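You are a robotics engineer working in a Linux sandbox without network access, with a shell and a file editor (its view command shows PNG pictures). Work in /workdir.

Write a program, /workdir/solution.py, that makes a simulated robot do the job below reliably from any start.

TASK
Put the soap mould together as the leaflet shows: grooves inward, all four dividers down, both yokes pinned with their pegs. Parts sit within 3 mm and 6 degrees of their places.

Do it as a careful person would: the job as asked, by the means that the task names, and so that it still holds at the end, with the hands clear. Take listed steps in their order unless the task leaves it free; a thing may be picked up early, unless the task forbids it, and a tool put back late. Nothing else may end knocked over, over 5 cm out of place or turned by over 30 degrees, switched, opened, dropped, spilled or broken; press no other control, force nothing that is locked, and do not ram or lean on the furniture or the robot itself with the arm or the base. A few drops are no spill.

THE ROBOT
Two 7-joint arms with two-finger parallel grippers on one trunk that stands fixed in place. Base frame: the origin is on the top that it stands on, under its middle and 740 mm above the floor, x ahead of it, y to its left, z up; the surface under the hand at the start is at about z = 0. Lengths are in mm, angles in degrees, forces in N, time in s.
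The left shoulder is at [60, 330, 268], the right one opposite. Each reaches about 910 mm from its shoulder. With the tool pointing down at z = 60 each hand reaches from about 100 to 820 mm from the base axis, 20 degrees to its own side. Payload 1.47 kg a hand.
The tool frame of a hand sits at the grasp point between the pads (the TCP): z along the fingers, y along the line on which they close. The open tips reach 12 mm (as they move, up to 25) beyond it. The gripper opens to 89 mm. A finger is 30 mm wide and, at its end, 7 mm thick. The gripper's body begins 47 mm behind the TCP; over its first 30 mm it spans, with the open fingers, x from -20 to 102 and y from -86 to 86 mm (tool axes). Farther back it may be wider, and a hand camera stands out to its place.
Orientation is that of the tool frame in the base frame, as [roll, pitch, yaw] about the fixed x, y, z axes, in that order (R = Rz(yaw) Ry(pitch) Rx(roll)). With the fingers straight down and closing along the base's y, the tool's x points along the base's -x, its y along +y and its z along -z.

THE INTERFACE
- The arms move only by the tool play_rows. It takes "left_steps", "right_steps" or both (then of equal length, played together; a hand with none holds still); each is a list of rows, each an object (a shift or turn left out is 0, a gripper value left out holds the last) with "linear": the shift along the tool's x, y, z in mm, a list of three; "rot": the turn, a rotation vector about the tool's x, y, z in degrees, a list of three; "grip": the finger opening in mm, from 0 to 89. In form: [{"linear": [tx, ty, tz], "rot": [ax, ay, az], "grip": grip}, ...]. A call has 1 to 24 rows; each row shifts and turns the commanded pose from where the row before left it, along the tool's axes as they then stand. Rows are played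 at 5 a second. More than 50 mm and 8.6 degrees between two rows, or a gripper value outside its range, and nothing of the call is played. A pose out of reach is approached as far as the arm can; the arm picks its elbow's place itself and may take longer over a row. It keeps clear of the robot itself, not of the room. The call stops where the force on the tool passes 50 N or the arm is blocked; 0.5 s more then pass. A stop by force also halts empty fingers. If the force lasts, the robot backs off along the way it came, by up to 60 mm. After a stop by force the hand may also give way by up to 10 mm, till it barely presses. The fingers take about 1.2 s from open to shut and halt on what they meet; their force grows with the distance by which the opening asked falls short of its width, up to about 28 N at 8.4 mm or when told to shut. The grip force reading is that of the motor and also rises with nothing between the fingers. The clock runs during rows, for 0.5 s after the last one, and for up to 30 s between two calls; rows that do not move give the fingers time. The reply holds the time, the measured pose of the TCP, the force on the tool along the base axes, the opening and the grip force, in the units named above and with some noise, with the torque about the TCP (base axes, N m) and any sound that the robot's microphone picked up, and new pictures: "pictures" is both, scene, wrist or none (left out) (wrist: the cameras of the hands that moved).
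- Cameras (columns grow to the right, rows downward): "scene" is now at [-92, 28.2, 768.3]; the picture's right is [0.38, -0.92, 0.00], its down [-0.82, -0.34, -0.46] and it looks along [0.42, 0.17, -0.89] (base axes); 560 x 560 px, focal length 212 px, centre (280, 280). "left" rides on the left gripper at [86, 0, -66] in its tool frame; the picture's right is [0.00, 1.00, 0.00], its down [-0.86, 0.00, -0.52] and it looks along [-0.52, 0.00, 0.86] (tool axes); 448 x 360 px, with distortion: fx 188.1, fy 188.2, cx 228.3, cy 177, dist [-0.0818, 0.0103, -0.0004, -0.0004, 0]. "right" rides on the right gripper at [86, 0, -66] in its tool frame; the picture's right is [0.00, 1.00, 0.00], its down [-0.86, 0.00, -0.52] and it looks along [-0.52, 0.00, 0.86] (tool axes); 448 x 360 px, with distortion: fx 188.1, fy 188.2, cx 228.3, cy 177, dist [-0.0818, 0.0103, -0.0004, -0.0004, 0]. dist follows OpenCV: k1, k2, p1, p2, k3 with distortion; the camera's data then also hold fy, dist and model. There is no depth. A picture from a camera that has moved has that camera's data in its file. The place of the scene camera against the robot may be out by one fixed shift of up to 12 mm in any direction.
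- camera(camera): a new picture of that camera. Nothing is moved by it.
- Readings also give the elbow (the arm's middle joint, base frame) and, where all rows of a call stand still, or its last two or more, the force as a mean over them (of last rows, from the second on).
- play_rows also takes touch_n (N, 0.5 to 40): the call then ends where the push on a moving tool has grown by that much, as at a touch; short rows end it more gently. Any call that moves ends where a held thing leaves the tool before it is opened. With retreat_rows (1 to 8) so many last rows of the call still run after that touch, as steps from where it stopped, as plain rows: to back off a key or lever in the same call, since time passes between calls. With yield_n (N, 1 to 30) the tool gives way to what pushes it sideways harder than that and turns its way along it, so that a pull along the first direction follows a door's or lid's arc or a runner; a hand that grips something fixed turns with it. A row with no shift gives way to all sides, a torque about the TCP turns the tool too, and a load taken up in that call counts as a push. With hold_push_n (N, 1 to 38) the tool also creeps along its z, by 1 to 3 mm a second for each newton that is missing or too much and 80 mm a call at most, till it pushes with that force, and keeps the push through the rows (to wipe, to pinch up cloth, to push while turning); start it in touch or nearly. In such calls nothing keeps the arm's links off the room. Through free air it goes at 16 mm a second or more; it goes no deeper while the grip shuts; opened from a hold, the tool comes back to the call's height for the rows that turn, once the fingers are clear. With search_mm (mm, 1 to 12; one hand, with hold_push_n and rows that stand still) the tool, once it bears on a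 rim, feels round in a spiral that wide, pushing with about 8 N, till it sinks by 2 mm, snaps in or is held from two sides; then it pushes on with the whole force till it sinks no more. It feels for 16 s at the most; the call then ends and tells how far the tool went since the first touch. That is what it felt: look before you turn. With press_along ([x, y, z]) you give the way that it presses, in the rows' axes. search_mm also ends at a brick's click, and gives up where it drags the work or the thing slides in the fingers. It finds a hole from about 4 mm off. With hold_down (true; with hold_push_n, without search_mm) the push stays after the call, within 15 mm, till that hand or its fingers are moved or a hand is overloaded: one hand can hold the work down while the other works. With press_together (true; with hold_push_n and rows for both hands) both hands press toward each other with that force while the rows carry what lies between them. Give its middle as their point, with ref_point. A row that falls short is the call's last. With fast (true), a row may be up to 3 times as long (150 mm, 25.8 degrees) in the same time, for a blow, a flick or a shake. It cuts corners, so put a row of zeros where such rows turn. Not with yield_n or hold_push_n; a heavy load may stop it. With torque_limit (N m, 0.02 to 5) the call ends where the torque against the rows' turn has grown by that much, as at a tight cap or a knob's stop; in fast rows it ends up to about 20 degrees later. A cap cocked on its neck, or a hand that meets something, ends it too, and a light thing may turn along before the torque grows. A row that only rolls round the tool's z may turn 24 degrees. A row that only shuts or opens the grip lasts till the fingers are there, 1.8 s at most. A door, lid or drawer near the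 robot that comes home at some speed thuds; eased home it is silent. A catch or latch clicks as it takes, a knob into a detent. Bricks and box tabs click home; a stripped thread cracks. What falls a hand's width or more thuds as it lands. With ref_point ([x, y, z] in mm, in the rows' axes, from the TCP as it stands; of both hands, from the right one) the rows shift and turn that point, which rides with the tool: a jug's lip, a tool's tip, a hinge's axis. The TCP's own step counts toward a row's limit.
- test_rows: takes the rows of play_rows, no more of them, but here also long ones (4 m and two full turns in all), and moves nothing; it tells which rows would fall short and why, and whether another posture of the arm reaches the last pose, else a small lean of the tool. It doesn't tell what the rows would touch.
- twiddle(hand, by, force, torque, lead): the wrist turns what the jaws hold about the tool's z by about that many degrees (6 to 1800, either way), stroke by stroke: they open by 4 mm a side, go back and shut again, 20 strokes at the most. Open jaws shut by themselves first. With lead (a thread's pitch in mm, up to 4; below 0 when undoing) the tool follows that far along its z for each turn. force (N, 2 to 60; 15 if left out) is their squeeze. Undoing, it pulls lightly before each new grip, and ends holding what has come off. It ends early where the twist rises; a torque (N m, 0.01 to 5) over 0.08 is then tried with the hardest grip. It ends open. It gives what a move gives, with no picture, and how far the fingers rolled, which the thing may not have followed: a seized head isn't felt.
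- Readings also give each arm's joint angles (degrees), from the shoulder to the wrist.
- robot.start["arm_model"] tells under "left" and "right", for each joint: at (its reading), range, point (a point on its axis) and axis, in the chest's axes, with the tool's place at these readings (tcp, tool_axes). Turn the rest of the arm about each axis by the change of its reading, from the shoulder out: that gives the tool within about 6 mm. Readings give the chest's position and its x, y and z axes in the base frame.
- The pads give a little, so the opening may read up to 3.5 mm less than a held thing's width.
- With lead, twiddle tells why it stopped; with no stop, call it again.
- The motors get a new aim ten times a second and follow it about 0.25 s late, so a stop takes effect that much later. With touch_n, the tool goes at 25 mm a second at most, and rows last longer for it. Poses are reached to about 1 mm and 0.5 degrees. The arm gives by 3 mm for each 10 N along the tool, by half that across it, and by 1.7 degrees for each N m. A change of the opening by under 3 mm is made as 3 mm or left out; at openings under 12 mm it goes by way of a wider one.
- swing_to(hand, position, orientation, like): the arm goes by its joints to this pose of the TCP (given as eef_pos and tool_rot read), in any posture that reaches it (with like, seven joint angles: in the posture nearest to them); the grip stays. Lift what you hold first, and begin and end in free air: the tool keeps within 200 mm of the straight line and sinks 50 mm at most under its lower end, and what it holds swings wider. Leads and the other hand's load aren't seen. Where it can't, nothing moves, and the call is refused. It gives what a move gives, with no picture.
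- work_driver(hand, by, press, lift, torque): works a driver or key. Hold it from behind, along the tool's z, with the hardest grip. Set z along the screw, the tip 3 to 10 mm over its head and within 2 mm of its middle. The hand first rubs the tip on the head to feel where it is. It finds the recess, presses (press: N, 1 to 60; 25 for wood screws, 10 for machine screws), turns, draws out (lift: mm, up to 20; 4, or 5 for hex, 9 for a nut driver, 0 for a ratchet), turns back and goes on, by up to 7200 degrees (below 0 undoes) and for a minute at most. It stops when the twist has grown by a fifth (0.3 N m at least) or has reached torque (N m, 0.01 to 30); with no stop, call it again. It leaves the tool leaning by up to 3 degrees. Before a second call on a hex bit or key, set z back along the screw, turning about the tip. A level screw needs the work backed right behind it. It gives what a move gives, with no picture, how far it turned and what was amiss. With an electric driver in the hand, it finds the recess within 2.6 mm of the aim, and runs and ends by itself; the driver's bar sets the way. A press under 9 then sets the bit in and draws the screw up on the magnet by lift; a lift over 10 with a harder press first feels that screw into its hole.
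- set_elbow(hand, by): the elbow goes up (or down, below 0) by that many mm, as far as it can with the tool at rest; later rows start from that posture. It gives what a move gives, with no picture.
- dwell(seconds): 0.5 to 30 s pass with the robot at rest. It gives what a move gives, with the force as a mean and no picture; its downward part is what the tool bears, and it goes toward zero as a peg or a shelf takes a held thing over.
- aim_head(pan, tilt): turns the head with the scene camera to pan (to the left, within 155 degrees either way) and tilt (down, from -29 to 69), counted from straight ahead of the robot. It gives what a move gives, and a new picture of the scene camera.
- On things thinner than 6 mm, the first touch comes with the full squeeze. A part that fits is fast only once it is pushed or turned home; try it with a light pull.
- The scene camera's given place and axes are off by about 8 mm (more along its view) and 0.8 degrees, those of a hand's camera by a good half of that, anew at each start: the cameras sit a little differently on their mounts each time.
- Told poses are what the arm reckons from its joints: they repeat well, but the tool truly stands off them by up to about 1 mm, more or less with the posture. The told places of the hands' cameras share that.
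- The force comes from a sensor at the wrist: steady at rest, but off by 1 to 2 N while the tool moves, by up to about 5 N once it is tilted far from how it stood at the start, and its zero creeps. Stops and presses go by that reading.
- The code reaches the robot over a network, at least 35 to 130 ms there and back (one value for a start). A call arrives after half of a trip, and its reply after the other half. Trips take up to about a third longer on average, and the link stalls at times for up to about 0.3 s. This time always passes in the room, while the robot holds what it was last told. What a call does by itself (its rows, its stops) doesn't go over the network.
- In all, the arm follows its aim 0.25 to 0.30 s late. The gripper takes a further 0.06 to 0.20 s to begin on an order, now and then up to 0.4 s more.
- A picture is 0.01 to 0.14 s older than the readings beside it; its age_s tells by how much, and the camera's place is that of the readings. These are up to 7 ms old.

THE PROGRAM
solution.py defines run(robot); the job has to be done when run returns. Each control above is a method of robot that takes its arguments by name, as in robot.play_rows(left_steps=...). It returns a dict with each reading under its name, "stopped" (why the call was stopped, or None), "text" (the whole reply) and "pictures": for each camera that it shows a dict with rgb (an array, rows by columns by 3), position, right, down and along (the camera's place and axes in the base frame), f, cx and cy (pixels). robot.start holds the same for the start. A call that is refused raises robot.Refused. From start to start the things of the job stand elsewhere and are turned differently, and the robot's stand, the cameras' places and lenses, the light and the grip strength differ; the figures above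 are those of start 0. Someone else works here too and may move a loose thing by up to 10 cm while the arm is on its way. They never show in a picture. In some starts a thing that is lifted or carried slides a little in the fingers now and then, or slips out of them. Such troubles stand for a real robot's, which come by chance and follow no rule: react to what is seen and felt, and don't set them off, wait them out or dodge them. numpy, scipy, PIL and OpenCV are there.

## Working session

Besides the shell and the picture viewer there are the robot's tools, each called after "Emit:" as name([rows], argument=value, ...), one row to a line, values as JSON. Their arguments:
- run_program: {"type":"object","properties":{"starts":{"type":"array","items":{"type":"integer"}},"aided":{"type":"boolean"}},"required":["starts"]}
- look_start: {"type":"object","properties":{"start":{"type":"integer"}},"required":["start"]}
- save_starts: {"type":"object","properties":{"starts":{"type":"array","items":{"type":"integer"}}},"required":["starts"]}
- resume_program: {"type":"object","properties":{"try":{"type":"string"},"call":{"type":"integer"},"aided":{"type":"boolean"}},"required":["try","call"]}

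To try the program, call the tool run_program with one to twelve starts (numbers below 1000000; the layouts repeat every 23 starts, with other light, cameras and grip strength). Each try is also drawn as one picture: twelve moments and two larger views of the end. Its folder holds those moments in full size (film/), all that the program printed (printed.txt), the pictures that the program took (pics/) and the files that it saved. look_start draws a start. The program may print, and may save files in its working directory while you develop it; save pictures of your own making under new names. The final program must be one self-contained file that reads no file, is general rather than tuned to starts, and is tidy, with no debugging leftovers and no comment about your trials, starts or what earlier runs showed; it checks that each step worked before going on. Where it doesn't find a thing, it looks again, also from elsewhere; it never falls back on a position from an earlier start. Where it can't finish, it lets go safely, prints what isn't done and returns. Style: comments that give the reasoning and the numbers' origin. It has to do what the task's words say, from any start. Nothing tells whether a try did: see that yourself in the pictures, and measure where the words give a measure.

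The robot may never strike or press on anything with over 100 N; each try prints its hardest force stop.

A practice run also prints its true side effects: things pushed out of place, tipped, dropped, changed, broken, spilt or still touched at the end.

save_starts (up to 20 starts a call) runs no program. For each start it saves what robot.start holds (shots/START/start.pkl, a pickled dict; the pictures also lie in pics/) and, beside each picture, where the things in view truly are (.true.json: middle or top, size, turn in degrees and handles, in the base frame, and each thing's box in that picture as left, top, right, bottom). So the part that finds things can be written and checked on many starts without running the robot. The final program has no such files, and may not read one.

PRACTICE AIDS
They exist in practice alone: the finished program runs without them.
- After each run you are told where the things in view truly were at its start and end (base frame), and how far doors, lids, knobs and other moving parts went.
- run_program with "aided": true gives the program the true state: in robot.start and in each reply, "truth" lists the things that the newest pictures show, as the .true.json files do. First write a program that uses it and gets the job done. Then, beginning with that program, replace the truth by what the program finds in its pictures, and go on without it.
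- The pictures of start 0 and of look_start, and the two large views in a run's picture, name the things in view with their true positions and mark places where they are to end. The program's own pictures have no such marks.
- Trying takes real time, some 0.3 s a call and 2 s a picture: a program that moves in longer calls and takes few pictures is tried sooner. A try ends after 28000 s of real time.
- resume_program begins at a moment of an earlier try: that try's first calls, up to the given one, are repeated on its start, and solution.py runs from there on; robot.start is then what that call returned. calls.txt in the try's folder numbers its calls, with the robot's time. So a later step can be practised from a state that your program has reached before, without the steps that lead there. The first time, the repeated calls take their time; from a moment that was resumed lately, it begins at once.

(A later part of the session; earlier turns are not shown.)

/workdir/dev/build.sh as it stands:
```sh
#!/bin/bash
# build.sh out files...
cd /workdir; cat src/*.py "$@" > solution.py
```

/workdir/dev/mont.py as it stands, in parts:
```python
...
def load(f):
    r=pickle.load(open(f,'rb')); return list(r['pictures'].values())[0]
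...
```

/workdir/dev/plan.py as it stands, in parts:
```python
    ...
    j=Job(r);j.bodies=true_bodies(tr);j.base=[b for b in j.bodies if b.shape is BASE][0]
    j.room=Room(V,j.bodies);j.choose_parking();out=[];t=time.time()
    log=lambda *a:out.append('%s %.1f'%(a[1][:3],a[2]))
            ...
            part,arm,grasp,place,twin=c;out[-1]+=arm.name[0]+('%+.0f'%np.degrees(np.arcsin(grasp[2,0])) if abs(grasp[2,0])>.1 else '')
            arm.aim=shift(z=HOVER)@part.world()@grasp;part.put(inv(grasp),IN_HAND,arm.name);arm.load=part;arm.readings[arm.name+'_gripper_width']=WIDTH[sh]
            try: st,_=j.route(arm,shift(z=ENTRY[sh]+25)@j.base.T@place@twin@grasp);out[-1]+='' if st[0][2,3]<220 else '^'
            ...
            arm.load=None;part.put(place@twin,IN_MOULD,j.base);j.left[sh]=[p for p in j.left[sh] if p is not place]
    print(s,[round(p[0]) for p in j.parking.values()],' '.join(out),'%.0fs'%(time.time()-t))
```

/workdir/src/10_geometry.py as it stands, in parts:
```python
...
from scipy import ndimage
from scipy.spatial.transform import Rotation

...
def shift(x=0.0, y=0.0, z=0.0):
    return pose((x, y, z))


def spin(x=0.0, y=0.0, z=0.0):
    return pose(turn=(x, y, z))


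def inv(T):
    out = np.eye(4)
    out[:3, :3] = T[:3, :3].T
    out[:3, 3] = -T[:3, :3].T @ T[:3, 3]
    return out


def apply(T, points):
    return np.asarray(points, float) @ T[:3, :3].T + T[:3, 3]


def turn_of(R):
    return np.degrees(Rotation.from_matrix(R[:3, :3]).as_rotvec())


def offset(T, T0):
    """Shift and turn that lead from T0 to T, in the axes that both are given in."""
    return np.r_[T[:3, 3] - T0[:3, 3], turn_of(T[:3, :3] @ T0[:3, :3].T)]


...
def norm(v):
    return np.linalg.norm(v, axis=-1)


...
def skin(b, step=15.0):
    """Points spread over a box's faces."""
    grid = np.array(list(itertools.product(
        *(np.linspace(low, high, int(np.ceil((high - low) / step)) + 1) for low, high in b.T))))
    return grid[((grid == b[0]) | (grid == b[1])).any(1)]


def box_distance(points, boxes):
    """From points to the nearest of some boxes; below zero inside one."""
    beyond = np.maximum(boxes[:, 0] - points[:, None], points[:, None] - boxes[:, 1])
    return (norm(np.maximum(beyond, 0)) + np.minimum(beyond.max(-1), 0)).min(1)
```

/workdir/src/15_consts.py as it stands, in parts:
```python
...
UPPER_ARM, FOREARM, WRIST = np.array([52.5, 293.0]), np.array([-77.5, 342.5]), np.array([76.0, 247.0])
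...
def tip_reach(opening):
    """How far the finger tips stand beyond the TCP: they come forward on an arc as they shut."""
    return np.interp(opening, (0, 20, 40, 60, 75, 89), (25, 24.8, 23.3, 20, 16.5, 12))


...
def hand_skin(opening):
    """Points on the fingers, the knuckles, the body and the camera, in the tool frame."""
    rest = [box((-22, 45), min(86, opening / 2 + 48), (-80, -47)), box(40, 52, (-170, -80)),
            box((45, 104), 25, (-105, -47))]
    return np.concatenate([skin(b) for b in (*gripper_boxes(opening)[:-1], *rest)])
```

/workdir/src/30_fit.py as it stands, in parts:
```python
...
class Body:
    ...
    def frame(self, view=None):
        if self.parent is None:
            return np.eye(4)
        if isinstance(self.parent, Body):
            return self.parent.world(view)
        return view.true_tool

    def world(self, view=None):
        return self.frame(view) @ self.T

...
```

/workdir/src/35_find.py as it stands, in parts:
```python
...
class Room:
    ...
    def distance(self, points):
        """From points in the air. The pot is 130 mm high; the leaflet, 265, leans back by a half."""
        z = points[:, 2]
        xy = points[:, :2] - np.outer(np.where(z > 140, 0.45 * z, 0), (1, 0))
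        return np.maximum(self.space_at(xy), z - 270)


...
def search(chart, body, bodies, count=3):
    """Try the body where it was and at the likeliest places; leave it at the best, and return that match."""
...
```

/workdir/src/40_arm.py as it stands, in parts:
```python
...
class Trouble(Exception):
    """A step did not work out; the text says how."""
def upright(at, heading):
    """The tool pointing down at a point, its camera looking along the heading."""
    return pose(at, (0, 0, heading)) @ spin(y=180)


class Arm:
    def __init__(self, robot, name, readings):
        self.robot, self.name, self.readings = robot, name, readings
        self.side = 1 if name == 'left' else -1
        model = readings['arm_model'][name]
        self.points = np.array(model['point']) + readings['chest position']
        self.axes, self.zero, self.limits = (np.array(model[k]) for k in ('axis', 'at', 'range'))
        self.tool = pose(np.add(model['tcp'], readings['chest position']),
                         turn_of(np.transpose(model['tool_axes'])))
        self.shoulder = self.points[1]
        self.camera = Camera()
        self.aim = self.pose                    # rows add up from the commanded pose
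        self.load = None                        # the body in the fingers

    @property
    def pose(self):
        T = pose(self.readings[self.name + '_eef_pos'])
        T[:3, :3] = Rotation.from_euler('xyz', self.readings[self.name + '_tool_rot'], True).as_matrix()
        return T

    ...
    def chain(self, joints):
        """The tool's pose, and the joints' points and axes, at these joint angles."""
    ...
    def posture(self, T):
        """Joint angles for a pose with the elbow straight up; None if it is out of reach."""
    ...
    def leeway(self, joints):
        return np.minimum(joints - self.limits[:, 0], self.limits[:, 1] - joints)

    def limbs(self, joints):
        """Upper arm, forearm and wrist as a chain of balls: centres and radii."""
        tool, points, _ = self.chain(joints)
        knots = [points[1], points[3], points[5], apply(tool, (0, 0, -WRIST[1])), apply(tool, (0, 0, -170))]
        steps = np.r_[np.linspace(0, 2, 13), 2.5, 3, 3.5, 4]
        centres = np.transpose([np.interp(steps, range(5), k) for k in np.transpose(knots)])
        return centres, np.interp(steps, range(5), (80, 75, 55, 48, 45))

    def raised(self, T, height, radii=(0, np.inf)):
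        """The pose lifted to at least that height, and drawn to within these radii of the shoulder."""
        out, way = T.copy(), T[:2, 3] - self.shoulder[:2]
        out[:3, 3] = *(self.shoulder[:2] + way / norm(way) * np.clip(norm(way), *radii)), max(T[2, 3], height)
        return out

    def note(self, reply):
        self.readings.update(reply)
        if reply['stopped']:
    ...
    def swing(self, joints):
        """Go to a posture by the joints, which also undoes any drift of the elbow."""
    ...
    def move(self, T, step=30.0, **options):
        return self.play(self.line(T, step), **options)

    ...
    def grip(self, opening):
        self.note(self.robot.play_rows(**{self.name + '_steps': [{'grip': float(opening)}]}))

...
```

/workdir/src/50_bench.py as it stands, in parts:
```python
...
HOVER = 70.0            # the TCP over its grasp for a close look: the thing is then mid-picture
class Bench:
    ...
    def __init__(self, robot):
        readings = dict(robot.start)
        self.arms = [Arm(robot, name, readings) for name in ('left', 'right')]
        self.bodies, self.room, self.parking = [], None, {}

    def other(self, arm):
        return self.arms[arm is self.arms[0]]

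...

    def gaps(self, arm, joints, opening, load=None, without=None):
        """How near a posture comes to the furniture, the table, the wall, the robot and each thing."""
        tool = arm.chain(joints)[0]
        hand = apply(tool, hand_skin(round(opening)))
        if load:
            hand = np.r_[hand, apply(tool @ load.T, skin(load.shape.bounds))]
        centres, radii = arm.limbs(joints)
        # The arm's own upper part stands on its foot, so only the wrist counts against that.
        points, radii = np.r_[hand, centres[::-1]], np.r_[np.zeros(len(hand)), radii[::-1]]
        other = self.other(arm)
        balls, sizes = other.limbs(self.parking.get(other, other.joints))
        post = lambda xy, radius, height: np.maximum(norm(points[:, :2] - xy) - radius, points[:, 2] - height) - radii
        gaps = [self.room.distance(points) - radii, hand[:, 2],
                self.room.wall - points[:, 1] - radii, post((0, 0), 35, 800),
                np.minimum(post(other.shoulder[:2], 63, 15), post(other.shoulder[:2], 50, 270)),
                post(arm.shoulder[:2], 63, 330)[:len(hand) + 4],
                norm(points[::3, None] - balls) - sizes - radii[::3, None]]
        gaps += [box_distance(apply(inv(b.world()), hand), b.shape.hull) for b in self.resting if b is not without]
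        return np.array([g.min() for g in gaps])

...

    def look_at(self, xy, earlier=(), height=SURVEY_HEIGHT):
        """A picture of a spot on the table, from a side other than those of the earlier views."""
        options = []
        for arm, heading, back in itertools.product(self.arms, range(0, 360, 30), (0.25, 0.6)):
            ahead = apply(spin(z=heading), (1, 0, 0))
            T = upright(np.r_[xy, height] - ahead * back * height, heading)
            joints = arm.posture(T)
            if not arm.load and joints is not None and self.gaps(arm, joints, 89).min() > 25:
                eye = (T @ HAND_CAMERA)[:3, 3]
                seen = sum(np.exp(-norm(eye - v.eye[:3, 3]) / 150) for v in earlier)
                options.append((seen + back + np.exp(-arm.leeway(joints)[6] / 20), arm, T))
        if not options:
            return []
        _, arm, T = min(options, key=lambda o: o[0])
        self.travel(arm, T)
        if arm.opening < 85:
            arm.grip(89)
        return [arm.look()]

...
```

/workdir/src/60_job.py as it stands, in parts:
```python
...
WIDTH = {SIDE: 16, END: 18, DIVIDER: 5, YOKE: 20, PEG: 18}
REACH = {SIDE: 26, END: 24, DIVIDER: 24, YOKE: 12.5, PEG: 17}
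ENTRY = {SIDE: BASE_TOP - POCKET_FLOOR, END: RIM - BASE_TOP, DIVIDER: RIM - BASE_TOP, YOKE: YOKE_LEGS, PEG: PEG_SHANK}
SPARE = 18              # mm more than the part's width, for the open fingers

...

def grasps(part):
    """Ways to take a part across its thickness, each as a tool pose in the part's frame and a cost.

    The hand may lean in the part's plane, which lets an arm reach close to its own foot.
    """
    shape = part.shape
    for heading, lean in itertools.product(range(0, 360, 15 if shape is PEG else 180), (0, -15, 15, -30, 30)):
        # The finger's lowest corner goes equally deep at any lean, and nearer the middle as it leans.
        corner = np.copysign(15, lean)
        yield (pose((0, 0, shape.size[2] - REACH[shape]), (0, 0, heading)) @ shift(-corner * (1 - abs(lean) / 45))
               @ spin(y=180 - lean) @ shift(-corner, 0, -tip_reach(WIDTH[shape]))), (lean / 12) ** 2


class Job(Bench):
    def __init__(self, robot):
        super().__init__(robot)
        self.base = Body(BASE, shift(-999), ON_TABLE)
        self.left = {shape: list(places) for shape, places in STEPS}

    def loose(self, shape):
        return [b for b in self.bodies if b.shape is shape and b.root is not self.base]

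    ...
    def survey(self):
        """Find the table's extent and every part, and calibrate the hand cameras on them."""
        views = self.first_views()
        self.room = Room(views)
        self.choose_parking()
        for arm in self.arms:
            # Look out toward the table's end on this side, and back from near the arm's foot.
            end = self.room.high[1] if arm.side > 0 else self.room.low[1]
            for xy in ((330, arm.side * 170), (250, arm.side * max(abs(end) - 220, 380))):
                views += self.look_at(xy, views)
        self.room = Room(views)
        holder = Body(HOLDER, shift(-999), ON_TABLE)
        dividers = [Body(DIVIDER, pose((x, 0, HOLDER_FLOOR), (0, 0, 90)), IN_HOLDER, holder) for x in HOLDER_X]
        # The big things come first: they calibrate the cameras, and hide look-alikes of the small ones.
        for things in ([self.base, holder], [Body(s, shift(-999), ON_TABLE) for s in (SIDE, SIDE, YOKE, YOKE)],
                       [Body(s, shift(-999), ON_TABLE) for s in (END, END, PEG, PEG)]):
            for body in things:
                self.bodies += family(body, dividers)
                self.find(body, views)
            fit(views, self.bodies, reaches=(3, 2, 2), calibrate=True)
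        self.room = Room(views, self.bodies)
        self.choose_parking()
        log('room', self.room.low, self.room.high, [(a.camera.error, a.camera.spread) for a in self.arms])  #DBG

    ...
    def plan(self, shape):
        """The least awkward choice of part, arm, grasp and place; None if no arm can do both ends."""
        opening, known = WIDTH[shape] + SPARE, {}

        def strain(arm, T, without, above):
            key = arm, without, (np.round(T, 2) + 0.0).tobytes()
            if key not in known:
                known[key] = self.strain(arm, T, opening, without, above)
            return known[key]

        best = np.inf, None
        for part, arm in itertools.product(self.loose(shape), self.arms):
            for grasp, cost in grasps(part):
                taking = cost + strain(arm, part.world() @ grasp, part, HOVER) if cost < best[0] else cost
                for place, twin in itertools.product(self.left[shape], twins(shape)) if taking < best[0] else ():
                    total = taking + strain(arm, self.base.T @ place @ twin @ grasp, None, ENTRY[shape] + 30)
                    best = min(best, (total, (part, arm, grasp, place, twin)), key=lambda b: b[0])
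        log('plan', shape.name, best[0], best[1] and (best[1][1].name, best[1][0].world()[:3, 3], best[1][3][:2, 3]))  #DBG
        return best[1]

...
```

```bash
cd /workdir; cat > dev/t_self.py <<'E'
def run(robot):
    j=Job(robot)
    for a in j.arms: a.move(a.raised(a.aim,380))
    for a in j.arms: a.swing(a.posture(upright((440,a.side*380,380),180)))
    def test(a,T):
        st=inv(a.aim)@T
        return robot.test_rows(**{a.name+'_steps':[{'linear':st[:3,3].tolist(),'rot':turn_of(st).tolist()}]})['text']
    for a in j.arms:
        o=j.other(a)
        for az in(70,35):
            at=apply(spin(z=az*o.side),(430,0,0))+(60,o.side*330,380)
            o.swing(o.posture(upright(at,az*o.side+180)))
            a.swing(a.posture(upright((300,o.side*200,230),a.side*90)))
            out=[]
            for b in(0,-30,-60,-90):
                for d in range(170,60,-10):
                    p=apply(spin(z=b*o.side),(d,0,0))+(60,o.side*330,66)
                    t=test(a,upright(p,a.side*90+b*o.side))
                    if 'every row' not in t: break
                out.append((b,d))
            print(a.name,az,out,t[:230])
            a.swing(a.posture(upright((440,a.side*380,380),180)))
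        o.swing(o.posture(upright((440,o.side*380,380),180)))
        for h in(90,180,-90):
            a.swing(a.posture(upright((310,a.side*330,230),h)))
            for r in range(220,90,-10):
                t=test(a,upright((60+r,a.side*330,66),h))
                if 'every row' not in t: break
            print(a.name,'own',h,r,t[:230])
        a.swing(a.posture(upright((440,a.side*380,380),180)))
E
dev/build.sh dev/t_self.py
```

```text
(no output)
```

Emit:
run_program(starts=[0])

```text
start 0: the program ran to its end; ended at 71 s after 106 calls; force stops 0; side effects: none; picture: runs/009_start0/film.png
truly, at the start (base frame, mm): mould base middle [322.0, 222.0, 10.0], turned -77.0 degrees; grooved side middle [242.0, 544.0, 33.0], turned 92.0 degrees; end block middle [163.0, 220.0, 28.0], turned 12.0 degrees; locking peg middle [291.0, 26.0, 25.0], turned -107.0 degrees; grooved side middle [141.0, -55.0, 33.0], turned -92.0 degrees; end block middle [423.0, 469.0, 28.0], turned 1.0 degrees; blue yoke middle [346.0, 574.0, 15.0], turned -162.0 degrees; locking peg middle [470.0, -63.0, 25.0], turned -29.0 degrees; divider middle [337.0, -49.0, 42.0], turned -81.0 degrees; divider middle [344.0, -98.0, 42.0], turned -81.0 degrees; divider middle [352.0, -147.0, 42.0], turned -81.0 degrees; divider middle [360.0, -197.0, 42.0], turned -81.0 degrees; divider holder middle [353.0, -152.0, 9.0], turned -81.0 degrees; leaflet middle [599.0, 236.0, 133.0], turned -85.0 degrees; soap pot middle [630.0, 690.0, 65.0], turned -82.0 degrees
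truly, at the end (base frame, mm): mould base middle [322.0, 222.0, 10.0], turned -77.0 degrees; grooved side middle [242.0, 544.0, 33.0], turned 92.0 degrees; end block middle [163.0, 220.0, 28.0], turned 12.0 degrees; blue yoke middle [147.0, 499.0, 15.0], turned 146.0 degrees; locking peg middle [291.0, 26.0, 25.0], turned -107.0 degrees; grooved side middle [141.0, -55.0, 33.0], turned -92.0 degrees; end block middle [423.0, 469.0, 28.0], turned 1.0 degrees; blue yoke middle [346.0, 574.0, 15.0], turned -162.0 degrees; locking peg middle [470.0, -63.0, 25.0], turned -29.0 degrees; divider middle [337.0, -49.0, 42.0], turned -81.0 degrees; divider middle [344.0, -98.0, 42.0], turned -81.0 degrees; divider middle [352.0, -147.0, 42.0], turned -81.0 degrees; divider middle [360.0, -197.0, 42.0], turned -81.0 degrees; leaflet middle [599.0, 236.0, 133.0], turned -85.0 degrees; divider holder middle [353.0, -152.0, 9.0], turned -81.0 degrees
left 70 [(0, 170), (-30, 170), (-60, 150), (-90, 150)] left hand would fall short: row 1 (row 1: the arm would meet the robot's body; short by 27.0 mm and 8.0 degrees; no clear posture reaches the last pose from here; it does with the tool turned by [-11.0, -11.0, 0.0] degrees about t
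left 35 [(0, 150), (-30, 150), (-60, 170), (-90, 170)] left hand would fall short: row 1 (row 1: the arm would meet the other arm; short by 197.0 mm and 60.0 degrees; another posture of the arm reaches the last pose)
left own 90 150 left hand would fall short: row 1 (row 1: the arm would meet the robot's body; short by 20.0 mm and 0.0 degrees; no clear posture reaches the last pose from here; it does with the tool turned by [-11.0, 11.0, 0.0] degrees about th
left own 180 150 left hand would fall short: row 1 (row 1: joint 2, 4 at its end (1 is at the shoulder); short by 12.0 mm and 0.0 degrees; another posture of the arm reaches the last pose)
left own -90 150 left hand would fall short: row 1 (row 1: the arm would meet the robot's body; short by 20.0 mm and 0.0 degrees; no clear posture reaches the last pose from here; it does with the tool turned by [0.0, 15.0, 0.0] degrees about the 
right 70 [(0, 170), (-30, 170), (-60, 150), (-90, 150)] right hand would fall short: row 1 (row 1: the arm would meet the robot's body; short by 31.0 mm and 9.0 degrees; no clear posture reaches the last pose from here; it does with the tool turned by [15.0, 0.0, 0.0] degrees about the
right 35 [(0, 150), (-30, 150), (-60, 170), (-90, 170)] right hand would fall short: row 1 (row 1: the arm would meet the other arm; short by 199.0 mm and 61.0 degrees; another posture of the arm reaches the last pose)
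right own 90 150 right hand would fall short: row 1 (row 1: the arm would meet the robot's body; short by 18.0 mm and 0.0 degrees; no clear posture reaches the last pose from here; it does with the tool turned by [-11.0, 11.0, 0.0] degrees about t
right own 180 150 right hand would fall short: row 1 (row 1: joint 2, 4 at its end (1 is at the shoulder); short by 12.0 mm and 0.0 degrees; another posture of the arm reaches the last pose)
right own -90 150 right hand would fall short: row 1 (row 1: the arm would meet the robot's body; short by 18.0 mm and 0.0 degrees; no clear posture reaches the last pose from here; it does with the tool turned by [0.0, 15.0, 0.0] degrees about the
```

```bash
cd /workdir; cat > dev/t_self.py <<'E'
import re
def run(robot):
    j=Job(robot)
    for a in j.arms: a.move(a.raised(a.aim,380))
    for a in j.arms: a.swing(a.posture(upright((440,a.side*380,380),180)))
    def test(a,Ts):
        rows=[];T0=a.aim
        for T in Ts:
            st=inv(T0)@T;T0=T;rows.append({'linear':st[:3,3].tolist(),'rot':turn_of(st).tolist()})
        t=robot.test_rows(**{a.name+'_steps':rows})['text']
        m=re.search(r'row (\d): (.*?); short by ([\d.]+)',t)
        return (int(m[1]),m[2][-9:],float(m[3])) if m else (0,'',0)
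    a=j.arms[1];o=j.other(a)
    at=apply(spin(z=70),(430,0,0))+(60,330,380)
    o.swing(o.posture(upright(at,250)))
    for op in(89,30):
        a.grip(op)
        for b in(-75,-30):
          for h,lean in((0,0),(45,0),(90,0),(180,0),(90,30),(90,-30),(0,30),(0,-30)):
            u=apply(spin(z=b),(1,0,0));out=[]
            P=lambda d,z:upright(u*d+(60,330,z),b+180+h)@spin(y=lean)
            q=a.posture(P(290,250))
            if q is None: continue
            a.swing(q)
            for z in(45,66,140,220):
                r=test(a,[P(290,z),P(60,z)]);out.append('%d%s'%(60+r[2],'' if r[0]==2 and r[1]=="ot's body" else str(r[:2])))
            print(op,b,h,lean,out)
E
dev/build.sh dev/t_self.py
```

```text
(no output)
```

Emit:
run_program(starts=[0], aided=true)

```text
start 0: the program ran to its end; ended at 88 s after 157 calls; force stops 0; side effects: none; picture: runs/010_start0/film.png
truly, at the start (base frame, mm): mould base middle [322.0, 222.0, 10.0], turned -77.0 degrees; grooved side middle [242.0, 544.0, 33.0], turned 92.0 degrees; end block middle [163.0, 220.0, 28.0], turned 12.0 degrees; locking peg middle [291.0, 26.0, 25.0], turned -107.0 degrees; grooved side middle [141.0, -55.0, 33.0], turned -92.0 degrees; end block middle [423.0, 469.0, 28.0], turned 1.0 degrees; blue yoke middle [346.0, 574.0, 15.0], turned -162.0 degrees; locking peg middle [470.0, -63.0, 25.0], turned -29.0 degrees; divider middle [337.0, -49.0, 42.0], turned -81.0 degrees; divider middle [344.0, -98.0, 42.0], turned -81.0 degrees; divider middle [352.0, -147.0, 42.0], turned -81.0 degrees; divider middle [360.0, -197.0, 42.0], turned -81.0 degrees; divider holder middle [353.0, -152.0, 9.0], turned -81.0 degrees; leaflet middle [599.0, 236.0, 133.0],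 turned -85.0 degrees; soap pot middle [630.0, 690.0, 65.0], turned -82.0 degrees
truly, at the end (base frame, mm): mould base middle [322.0, 222.0, 10.0], turned -77.0 degrees; grooved side middle [242.0, 544.0, 33.0], turned 92.0 degrees; end block middle [163.0, 220.0, 28.0], turned 12.0 degrees; blue yoke middle [147.0, 499.0, 15.0], turned 146.0 degrees; locking peg middle [291.0, 26.0, 25.0], turned -107.0 degrees; grooved side middle [141.0, -55.0, 33.0], turned -92.0 degrees; end block middle [423.0, 469.0, 28.0], turned 1.0 degrees; blue yoke middle [346.0, 574.0, 15.0], turned -162.0 degrees; divider middle [337.0, -49.0, 42.0], turned -81.0 degrees; divider middle [344.0, -98.0, 42.0], turned -81.0 degrees; divider middle [352.0, -147.0, 42.0], turned -81.0 degrees; divider middle [360.0, -197.0, 42.0], turned -81.0 degrees; leaflet middle [599.0, 236.0, 133.0], turned -85.0 degrees; divider holder middle [353.0, -152.0, 9.0], turned -81.0 degrees
')", "166(2, 'other arm')"]
89 -75 180 0 ['172', '172', "168(2, 'other arm')", "178(2, 'other arm')"]
89 -75 90 30 ['68(1, "ot\'s body")', '148', "151(2, 'other arm')", "146(2, 'other arm')"]
89 -75 90 -30 ['151', '146', "156(2, 'other arm')", "179(2, 'other arm')"]
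89 -75 0 30 ["248(2, 'other arm')", "247(2, 'other arm')", "283(2, 'other arm')", "256(2, 'other arm')"]
89 -75 0 -30 ['86', '86', "83(2, 'other arm')", "107(2, 'other arm')"]
89 -30 0 0 ["179(2, 'other arm')", "179(2, 'other arm')", "194(2, 'other arm')", "198(2, 'other arm')"]
89 -30 45 0 ["179(2, 'other arm')", "179(2, 'other arm')", "182(2, 'other arm')", "188(2, 'other arm')"]
89 -30 90 0 ["179(2, 'other arm')", "184(2, 'other arm')", "195(2, 'other arm')", "227(2, 'other arm')"]
89 -30 180 0 ["179(2, 'other arm')", "179(2, 'other arm')", "232(2, 'other arm')", "251(2, 'other arm')"]
89 -30 90 30 ['153', '146', "151(2, 'other arm')", "208(2, 'other arm')"]
89 -30 0 30 ["195(1, 'other arm')", "174(1, 'other arm')", "100(1, 'other arm')", "268(2, 'other arm')"]
89 -30 0 -30 ['90', '90', "139(2, 'other arm')", "151(2, 'other arm')"]
30 -75 0 0 ["126(2, 'other arm')", "143(2, 'other arm')", "155(2, 'other arm')", "168(2, 'other arm')"]
30 -75 45 0 ["126(2, 'other arm')", "143(2, 'other arm')", "155(2, 'other arm')", "165(2, 'other arm')"]
30 -75 90 0 ['138', "143(2, 'other arm')", "155(2, 'other arm')", "168(2, 'other arm')"]
30 -75 180 0 ['172', '172', "171(2, 'other arm')", "179(2, 'other arm')"]
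30 -75 90 30 ['68(1, "ot\'s body")', '129', "133(2, 'other arm')", "133(2, 'other arm')"]
30 -75 90 -30 ['139', "132(2, 'other arm')", "159(2, 'other arm')", "164(2, 'other arm')"]
30 -75 0 30 ["248(2, 'other arm')", "247(2, 'other arm')", "283(2, 'other arm')", "256(2, 'other arm')"]
30 -75 0 -30 ['97', '99', '89', "107(2, 'other arm')"]
30 -30 0 0 ["179(2, 'other arm')", "179(2, 'other arm')", "194(2, 'other arm')", "198(2, 'other arm')"]
30 -30 45 0 ["179(2, 'other arm')", "179(2, 'other arm')", "182(2, 'other arm')", "186(2, 'other arm')"]
30 -30 90 0 ["179(2, 'other arm')", "184(2, 'other arm')", "195(2, 'other arm')", "204(2, 'other arm')"]
30 -30 180 0 ["179(2, 'other arm')", "179(2, 'other arm')", "232(2, 'other arm')", "251(2, 'other arm')"]
30 -30 90 30 ['143', '132', "151(2, 'other arm')", "195(2, 'other arm')"]
30 -30 0 30 ["195(1, 'other arm')", "174(1, 'other arm')", "100(1, 'other arm')", "268(2, 'other arm')"]
30 -30 0 -30 ['106', '107', "139(2, 'other arm')", "151(2, 'other arm')"]
```

```bash
cd /workdir; python - <<'E'
p='/workdir/src/40_arm.py'; s=open(p).read()
a=s.index("    def limbs("); b=s.index("    def raised(")
s=s[:a]+'''    def limbs(self, joints):
        """Wrist, forearm, upper arm and the shoulder's housing as balls: centres and radii."""
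        tool, points, axes = self.chain(joints)
        knots = [apply(tool, (0, 0, -170)), apply(tool, (0, 0, -WRIST[1])), points[5], points[3], points[1]]
        steps = np.r_[0, 0.5, 1, 1.5, np.linspace(2, 4, 13)]
        centres = np.transpose([np.interp(steps, range(5), k) for k in np.transpose(knots)])
        housing = points[1] - self.side * 60 * axes[1] + np.outer((0, 0.3), points[3] - points[1])
        return np.r_[centres, housing], np.r_[np.interp(steps, range(5), (45, 48, 55, 72, 72)), 73, 73]

    def falls_short(self, poses):
        """Whether the robot would refuse to follow these poses, for its joints' or its own body's sake."""
        steps = [inv(a) @ b for a, b in zip([self.aim, *poses], poses)]
        rows = [{'linear': step[:3, 3].tolist(), 'rot': turn_of(step).tolist()} for step in steps]
        return 'fall short' in self.robot.test_rows(**{self.name + '_steps': rows})['text']

'''+s[b:]
s=s.replace('''        self.load = None                        # the body in the fingers
''','''        self.load = None                        # the body in the fingers
        self.berths = []                        # postures to wait in while the other arm works
''')
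open(p,'w').write(s)

p='/workdir/src/50_bench.py'; s=open(p).read()
a=s.index("    def gaps("); b=s.index("    def look_at(")
s=s[:a]+'''    def gaps(self, arm, joints, opening, load=None, without=None, berths=None):
        """How near a posture comes to the furniture, the other arm, table, wall, posts and each thing.

        The other arm counts as standing in the best of the given berths, or else as it stands.
        """
        hand, points, radii = self.bulk(arm, joints, opening, load)
        other = self.other(arm)

        def post(xy, radius, height):
            return np.maximum(norm(points[:, :2] - xy) - radius, points[:, 2] - height) - radii

        # The posts' radii hold the margin that the robot itself keeps from them. An arm's upper part
        # stands on its own post, so only hand and wrist count against that.
        gaps = [self.room.distance(points) - radii,
                np.max([self.gap_to(other, berth, points, radii) for berth in berths or [other.joints]]),
                hand[:, 2], self.room.wall - points[:, 1] - radii, post((0, 0), 40, 800),
                post(other.shoulder[:2], 70, 300), post(arm.shoulder[:2], 70, 300)[:len(hand) + 3]]
        gaps += [box_distance(apply(inv(b.world()), hand), b.shape.hull) for b in self.resting if b is not without]
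        return np.array([g.min() for g in gaps])

    @staticmethod
    def bulk(arm, joints, opening, load=None):
        """Points on the hand and its load; then these and the limbs together, as balls."""
        tool = arm.chain(joints)[0]
        hand = apply(tool, hand_skin(round(opening)))
        if load:
            hand = np.r_[hand, apply(tool @ load.T, skin(load.shape.bounds))]
        centres, radii = arm.limbs(joints)
        return hand, np.r_[hand, centres], np.r_[np.zeros(len(hand)), radii]

    @staticmethod
    def gap_to(arm, joints, points, radii):
        centres, sizes = arm.limbs(joints)
        hand = apply(arm.chain(joints)[0], [(0, 0, -20), (20, 0, -100)])
        centres, sizes = np.r_[centres, hand], np.r_[sizes, 140 if arm.load else 90, 90]
        return (cdist(points, centres) - sizes - radii[:, None]).min()

    def strain(self, arm, T, opening, without=None, above=HOVER):
        """How awkward it is to come down to a pose; infinite where the hand can't."""
        total = 0.0
        for joints in (arm.posture(shift(z=z) @ T) for z in (0, above)):
            if joints is None:
                return np.inf
            furniture, *others = self.gaps(arm, joints, opening, None, without, self.other(arm).berths)
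            # The furniture's outline is drawn generously, so the hand may overlap it a little.
            if furniture < -45 or min(others) < 0 or arm.leeway(joints)[6] < 6:
                return np.inf
            total += (np.exp(-furniture / 20) + np.exp(-np.array(others) / 12).sum()
                      + np.exp(-arm.leeway(joints) / 8).sum() + np.exp((40 - joints[3]) / 15))
        return total

    def route(self, arm, goal):
        """Poses and postures that lead to a goal: up, across by the first roomy way, and over the goal."""
        def over(T, height):
            within_reach = (arm.raised(T, height, (0, radius)) for radius in range(800, 400, -25))
            return next((T for T in within_reach if arm.posture(T) is not None), T)

        best = -np.inf, None
        for height, radii in itertools.product((215, 280, 350), ((0, 800), (280, 500), (330, 400), (230, 260))):
            start, end = over(arm.aim, height), over(goal, height)
            stops = [start, arm.raised(start, height, radii), arm.raised(end, height, radii), end]
            postures = [arm.posture(T) for T in stops]
            if any(p is None for p in postures):
                continue
            way = np.concatenate([np.linspace(a, b, int(np.abs(b - a).max() / 7) + 2)
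                                  for a, b in zip(postures, postures[1:])])
            gaps = np.array([self.gaps(arm, joints, arm.opening, arm.load) for joints in way])
            # Both ends are given, so the way between need be no freer than they are.
            spare = (gaps.min(0) - np.minimum(gaps[[0, -1]].min(0) - 1, 25)).min()
            best = max(best, (spare, (stops, postures)), key=lambda b: b[0])
            if spare >= 0:
                break
        if best[0] < -15:
            raise Trouble(f'the {arm.name} arm has no free way')
        return best[1]

    def travel(self, arm, goal):
        """Take the hand to a pose in free air, with the other arm out of the way."""
        other, joints = self.other(arm), arm.posture(goal)
        if joints is None:
            raise Trouble(f'the {arm.name} arm does not reach there')
        points, radii = self.bulk(arm, joints, arm.opening)[1:]
        berth = max(other.berths, key=lambda b: min(self.gap_to(other, b, points, radii), 70))
        if np.abs(other.joints - berth).max() > 5:
            self.go(other, other.chain(berth)[0])
        self.go(arm, goal)

    def go(self, arm, goal):
        stops, postures = self.route(arm, goal)
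        stopped = norm(offset(stops[0], arm.aim)) > 3 and arm.move(stops[0])
        for a, b in zip(postures, postures[1:]):
            # A swing keeps near its chord, so a wide one is made in pieces.
            for joints in np.linspace(a, b, int(abs(b[0] - a[0]) / 70) + 2)[1:]:
                stopped = stopped or np.abs(b - a).max() > 0.5 and arm.swing(joints)
        stopped = stopped or norm(offset(goal, arm.aim)) > 0.5 and arm.move(goal, 20)
        if stopped:
            raise Trouble(f'the {arm.name} arm was stopped on its way: {stopped}')

    def choose_berths(self):
        """An arm waits with its upper arm upright, best as far round to its own side as the wall allows."""
        for arm in self.arms:
            arm.berths = []
            for azimuth in arm.side * np.arange(80, -21, -10):
                at = apply(spin(z=azimuth), (430, 0, 0)) + (*arm.shoulder[:2], 400)
                joints = arm.posture(upright(at, azimuth + 180))
                _, points, radii = self.bulk(arm, joints, 89)
                if (self.room.wall - points[:, 1] - radii).min() > 30:
                    arm.berths.append(joints)
            arm.berths = arm.berths[:7:3]

'''+s[b:]
s=s.replace("self.bodies, self.room, self.parking = [], None, {}","self.bodies, self.room = [], None")
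s=s.replace("self.gaps(arm, joints, 89).min() > 25:","self.gaps(arm, joints, 89, berths=self.other(arm).berths[:1]).min() > 25:")
open(p,'w').write(s)

p='/workdir/src/10_geometry.py'; s=open(p).read()
s=s.replace("from scipy.spatial.transform","from scipy.spatial.distance import cdist\nfrom scipy.spatial.transform")
open(p,'w').write(s)

p='/workdir/src/60_job.py'; s=open(p).read()
s=s.replace("choose_parking","choose_berths")
a=s.index("def grasps(part):"); b=s.index("class Job")
s=s[:a]+'''def grasps(part):
    """Ways to take a part across its thickness, each as a cost and a tool pose in the part's frame.

    Beside an arm's foot the hand has no room over the part's middle: it may then take it nearer
    an end, and lean in the part's plane.
    """
    shape, found = part.shape, []
    for heading, lean, along in itertools.product(
            range(0, 360, 15 if shape is PEG else 180), (0, -15, 15, -30, 30), OFF_CENTRE.get(shape, (0,))):
        # The finger's lowest corner goes equally deep at any lean, and nearer the middle as it leans.
        corner = np.copysign(15, lean)
        T = (pose((along, 0, shape.size[2] - REACH[shape]), (0, 0, heading)) @ shift(-corner * (1 - abs(lean) / 45))
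             @ spin(y=180 - lean) @ shift(-corner, 0, -tip_reach(WIDTH[shape])))
        camera = apply(T, (104, 0, -47))
        if box_distance(camera[None], shape.hull)[0] > 10:
            found.append(((lean / 12) ** 2 + (12 * along / shape.size[0]) ** 2 / 2, T))
    return sorted(found, key=lambda f: f[0])


'''+s[b:]
s=s.replace("for grasp, cost in grasps(part):","for cost, grasp in grasps(part):")
s=s.replace('''SPARE = 18 ''','''OFF_CENTRE = {SIDE: (0, -39, 39, -78, 78), END: (0, -22, 22), YOKE: (0, -33, 33)}
SPARE = 18 ''')
open(p,'w').write(s)
E
cd dev; sed -i "s/j.choose_parking()/j.choose_berths()/; s/\[round(p\[0\]) for p in j.parking.values()\]/[round(a.berths[0][0]) for a in j.arms]/" plan.py
python - <<'E'
s=open('plan.py').read()
s=s.replace("            arm.aim=shift","            out[-1]+='@%.0f'%grasp[0,3] if abs(grasp[0,3])>20 else ''\n            o=j.other(arm);P=j.bulk(arm,arm.posture(part.world()@grasp),30)[1:];o.readings[o.name+'_joint angles']=max(o.berths,key=lambda b:min(j.gap_to(o,b,*P),70))\n            arm.aim=shift")
open('plan.py','w').write(s)
E
OMP_NUM_THREADS=1 python plan.py
```

```text
12 [-80, -80] gro 0.5l gro 1.4r^ end 1.4l end 8.4l-30 div 1.0r div 1.2l div 1.7l div 1.7r yok 1.8l yok 2.1l peg 1.4l peg 2.7l 8s
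17 [-10, -80] gro 0.7r gro 10.4l+15@-80! end 0.5r end 2.2r div 0.8r div 1.3r div 1.5r div 1.7r yok 1.5r yok 2.1r peg 1.2r peg 1.9r 6s
0 [-80, -80] gro 0.4l gro 1.1l end 0.7l end 3.4r-15^ div 0.8r div 1.2r div 1.4r div 1.4r yok 1.5l yok 3.6l-15 peg 1.3l peg 1.8l 7s
1 [-30, -80] gro 0.6r gro 3.9l+15^ end 0.6l end 1.6r div 0.9r div 1.5r div 1.6r div 1.8r yok 1.6l yok 3.8l peg 2.0r peg 3.6r-15 7s
10 [-20, -80] gro 0.3r gro 6.1l-15@-41 end 0.5l end 1.2l div 0.8r div 1.2l div 1.4r div 1.5r yok 1.5l yok 2.5l peg 1.2r peg 2.2r 6s
2 [-40, -80] gro 2.1r+15 gro 11.2r-30@-43 end 0.5l end 8.3l-30 div 0.9r div 1.3r div 1.6r div 1.8r yok 1.5l yok 1.8l peg 1.7r peg 2.6r 7s
20 [-40, -80] gro 2.3r+15 gro 3.1l+15 end 0.9r end 0.8l div 0.9r div 1.2l div 1.4l div 1.4r yok 1.6l yok 4.2l-15 peg 1.5r 4s
3 [-60, -80] gro 1.1l gro 1.7l end 0.9r end 1.9l div 0.7r div 1.1r div 1.3l div 1.5r yok 1.6l yok 2.0l peg 1.2r peg 2.9l-15 7s
4 [-40, -80] gro 0.6r^ gro 9.9r-30@43 end 0.6l end 1.5r div 0.8l div 1.2r div 1.6r div 1.5r yok 1.6l yok 1.7r peg 1.2r peg 1.4l 6s
5 [-80, -80] gro 0.4r gro 2.0l end 2.9l end 8.3l-30 div 0.9l div 1.3r div 1.4l div 1.6r yok 3.4l yok 8.8l-30 peg 2.5l peg 4.3l-15 9s
6 [-40, -80] gro 1.4l gro 3.3r^ end 0.6r end inf [array([154., 283.])] div 0.8r div 0.9l div 1.4r div 1.4r yok 1.2l yok 2.2l peg 1.1l peg 9.4r-30! 9s
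7 [-60, -80] gro 0.6l gro 1.1l end 0.6l end 2.3r^ div 0.7l div 1.0r div 1.3r div 1.3r yok 1.5l yok 8.4l-30 peg 1.3l peg 3.5r-15 6s
8 [-60, -80] gro 0.4l gro 1.0l end 0.8r end 3.3r-15 div 0.7r div 1.0r div 1.3r div 1.3r yok 1.5l yok 2.0l peg 1.2l peg 2.2r 6s
9 [-20, -80] gro 0.3r gro 3.4r+15 end 0.5l end 1.0l div 0.9r div 1.3r div 1.5r div 1.5r yok 2.1l yok 4.3l-15! peg 1.2r peg 1.9r 6s
```

```bash
cd /workdir; dev/build.sh
```

```text
(no output)
```

Emit:
run_program(starts=[3,8], aided=true)

```text
start 3: the program ran to its end; ended at 232 s after 124 calls; force stops 0; side effects: mould end is still touched; picture: runs/011_start3/film.png
truly, at the start (base frame, mm): mould base middle [287.0, 132.0, 10.0], turned -90.0 degrees; grooved side middle [237.0, 452.0, 33.0], turned 98.0 degrees; end block middle [154.0, 127.0, 28.0], turned 42.0 degrees; blue yoke middle [415.0, 397.0, 15.0], turned 106.0 degrees; locking peg middle [205.0, -253.0, 25.0], turned 168.0 degrees; grooved side middle [127.0, -116.0, 33.0], turned -70.0 degrees; end block middle [405.0, 262.0, 28.0], turned -169.0 degrees; blue yoke middle [413.0, 527.0, 15.0], turned 93.0 degrees; locking peg middle [443.0, -261.0, 25.0], turned -174.0 degrees; divider middle [336.0, -102.0, 42.0], turned -92.0 degrees; divider middle [334.0, -152.0, 42.0], turned -92.0 degrees; divider middle [332.0, -202.0, 42.0], turned -92.0 degrees; divider middle [330.0, -252.0, 42.0], turned -92.0 degrees; leaflet middle [619.0, 178.0, 133.0], turned -92.0 degrees; soap pot middle [630.0, 590.0, 65.0], turned -82.0 degrees; divider holder middle [332.0, -207.0, 9.0], turned -92.0 degrees
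truly, at the end (base frame, mm): mould base middle [285.0, 132.0, 10.0], turned -90.0 degrees; grooved side middle [240.0, 174.0, 49.0], turned 90.0 degrees; end block middle [288.0, 73.0, 120.0], turned 90.0 degrees; blue yoke middle [415.0, 397.0, 15.0], turned 106.0 degrees; locking peg middle [205.0, -253.0, 25.0], turned 168.0 degrees; grooved side middle [331.0, 178.0, 49.0], turned -90.0 degrees; end block middle [405.0, 262.0, 28.0], turned -169.0 degrees; blue yoke middle [413.0, 527.0, 15.0], turned 93.0 degrees; locking peg middle [443.0, -261.0, 25.0], turned -174.0 degrees; divider middle [336.0, -102.0, 42.0], turned -92.0 degrees; divider middle [334.0, -152.0, 42.0], turned -92.0 degrees; divider middle [332.0, -202.0, 42.0], turned -92.0 degrees; divider middle [330.0, -252.0, 42.0], turned -92.0 degrees; divider holder middle [332.0, -207.0, 9.0], turned -92.0 degrees; leaflet middle [619.0, 178.0, 133.0], turned -92.0 degrees
the end block does not go down

start 8: the program crashed; ended at 260 s after 138 calls; force stops 0; side effects: mould end is still touched; picture: runs/011_start8/film.png
truly, at the start (base frame, mm): mould base middle [305.0, 118.0, 10.0], turned 1.0 degrees; grooved side middle [247.0, 491.0, 33.0], turned 65.0 degrees; end block middle [324.0, 261.0, 28.0], turned 131.0 degrees; blue yoke middle [401.0, 413.0, 15.0], turned -176.0 degrees; locking peg middle [265.0, -40.0, 25.0], turned -45.0 degrees; grooved side middle [284.0, -199.0, 33.0], turned -89.0 degrees; end block middle [196.0, 289.0, 28.0], turned -53.0 degrees; blue yoke middle [416.0, 620.0, 15.0], turned -75.0 degrees; locking peg middle [99.0, -4.0, 25.0], turned -173.0 degrees; divider middle [412.0, -137.0, 42.0], turned -103.0 degrees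; divider middle [401.0, -186.0, 42.0], turned -103.0 degrees; divider middle [390.0, -234.0, 42.0], turned -103.0 degrees; divider middle [379.0, -283.0, 42.0], turned -103.0 degrees; soap pot middle [630.0, 590.0, 65.0], turned -82.0 degrees; leaflet middle [645.0, 165.0, 133.0], turned -87.0 degrees; divider holder middle [389.0, -239.0, 9.0], turned -103.0 degrees
truly, at the end (base frame, mm): mould base middle [305.0, 118.0, 10.0], turned 3.0 degrees; grooved side middle [320.0, 164.0, 49.0], turned 3.0 degrees; end block middle [218.0, 115.0, 49.0], turned -177.0 degrees; blue yoke middle [401.0, 413.0, 15.0], turned -176.0 degrees; locking peg middle [265.0, -40.0, 25.0], turned -45.0 degrees; grooved side middle [326.0, 73.0, 49.0], turned -177.0 degrees; end block middle [196.0, 290.0, 99.0], turned -53.0 degrees; blue yoke middle [416.0, 620.0, 15.0], turned -75.0 degrees; locking peg middle [99.0, -4.0, 25.0], turned -173.0 degrees; divider middle [379.0, -283.0, 42.0], turned -103.0 degrees; leaflet middle [645.0, 165.0, 133.0], turned -87.0 degrees
Traceback (most recent call last):
  File "solution.py", line 1292, in run
    Job(robot).assemble()
    ~~~~~~~~~~~~~~~~~~~^^
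  File "solution.py", line 1281, in assemble
    self.insert(arm, place, twin)
    ~~~~~~~~~~~^^^^^^^^^^^^^^^^^^
  File "solution.py", line 1235, in insert
    self.travel(arm, shift(z=entry + 25) @ self.base.T @ self.seat(shape, place) @ twin @ inv(part.T))
    ~~~~~~~~~~~^^^^^^^^^^^^^^^^^^^^^^^^^^^^^^^^^^^^^^^^^^^^^^^^^^^^^^^^^^^^^^^^^^^^^^^^^^^^^^^^^^^^^^^
  File "solution.py", line 973, in travel
    self.go(other, other.chain(berth)[0])
    ~~~~~~~^^^^^^^^^^^^^^^^^^^^^^^^^^^^^^
  File "solution.py", line 982, in go
    stopped = stopped or np.abs(b - a).max() > 0.5 and arm.swing(joints)
                                                       ~~~~~~~~~^^^^^^^^
  File "solution.py", line 826, in swing
    reply = self.robot.swing_to(hand=self.name, position=T[:3, 3].tolist(),
Refused: it found no way there; nothing moved
```

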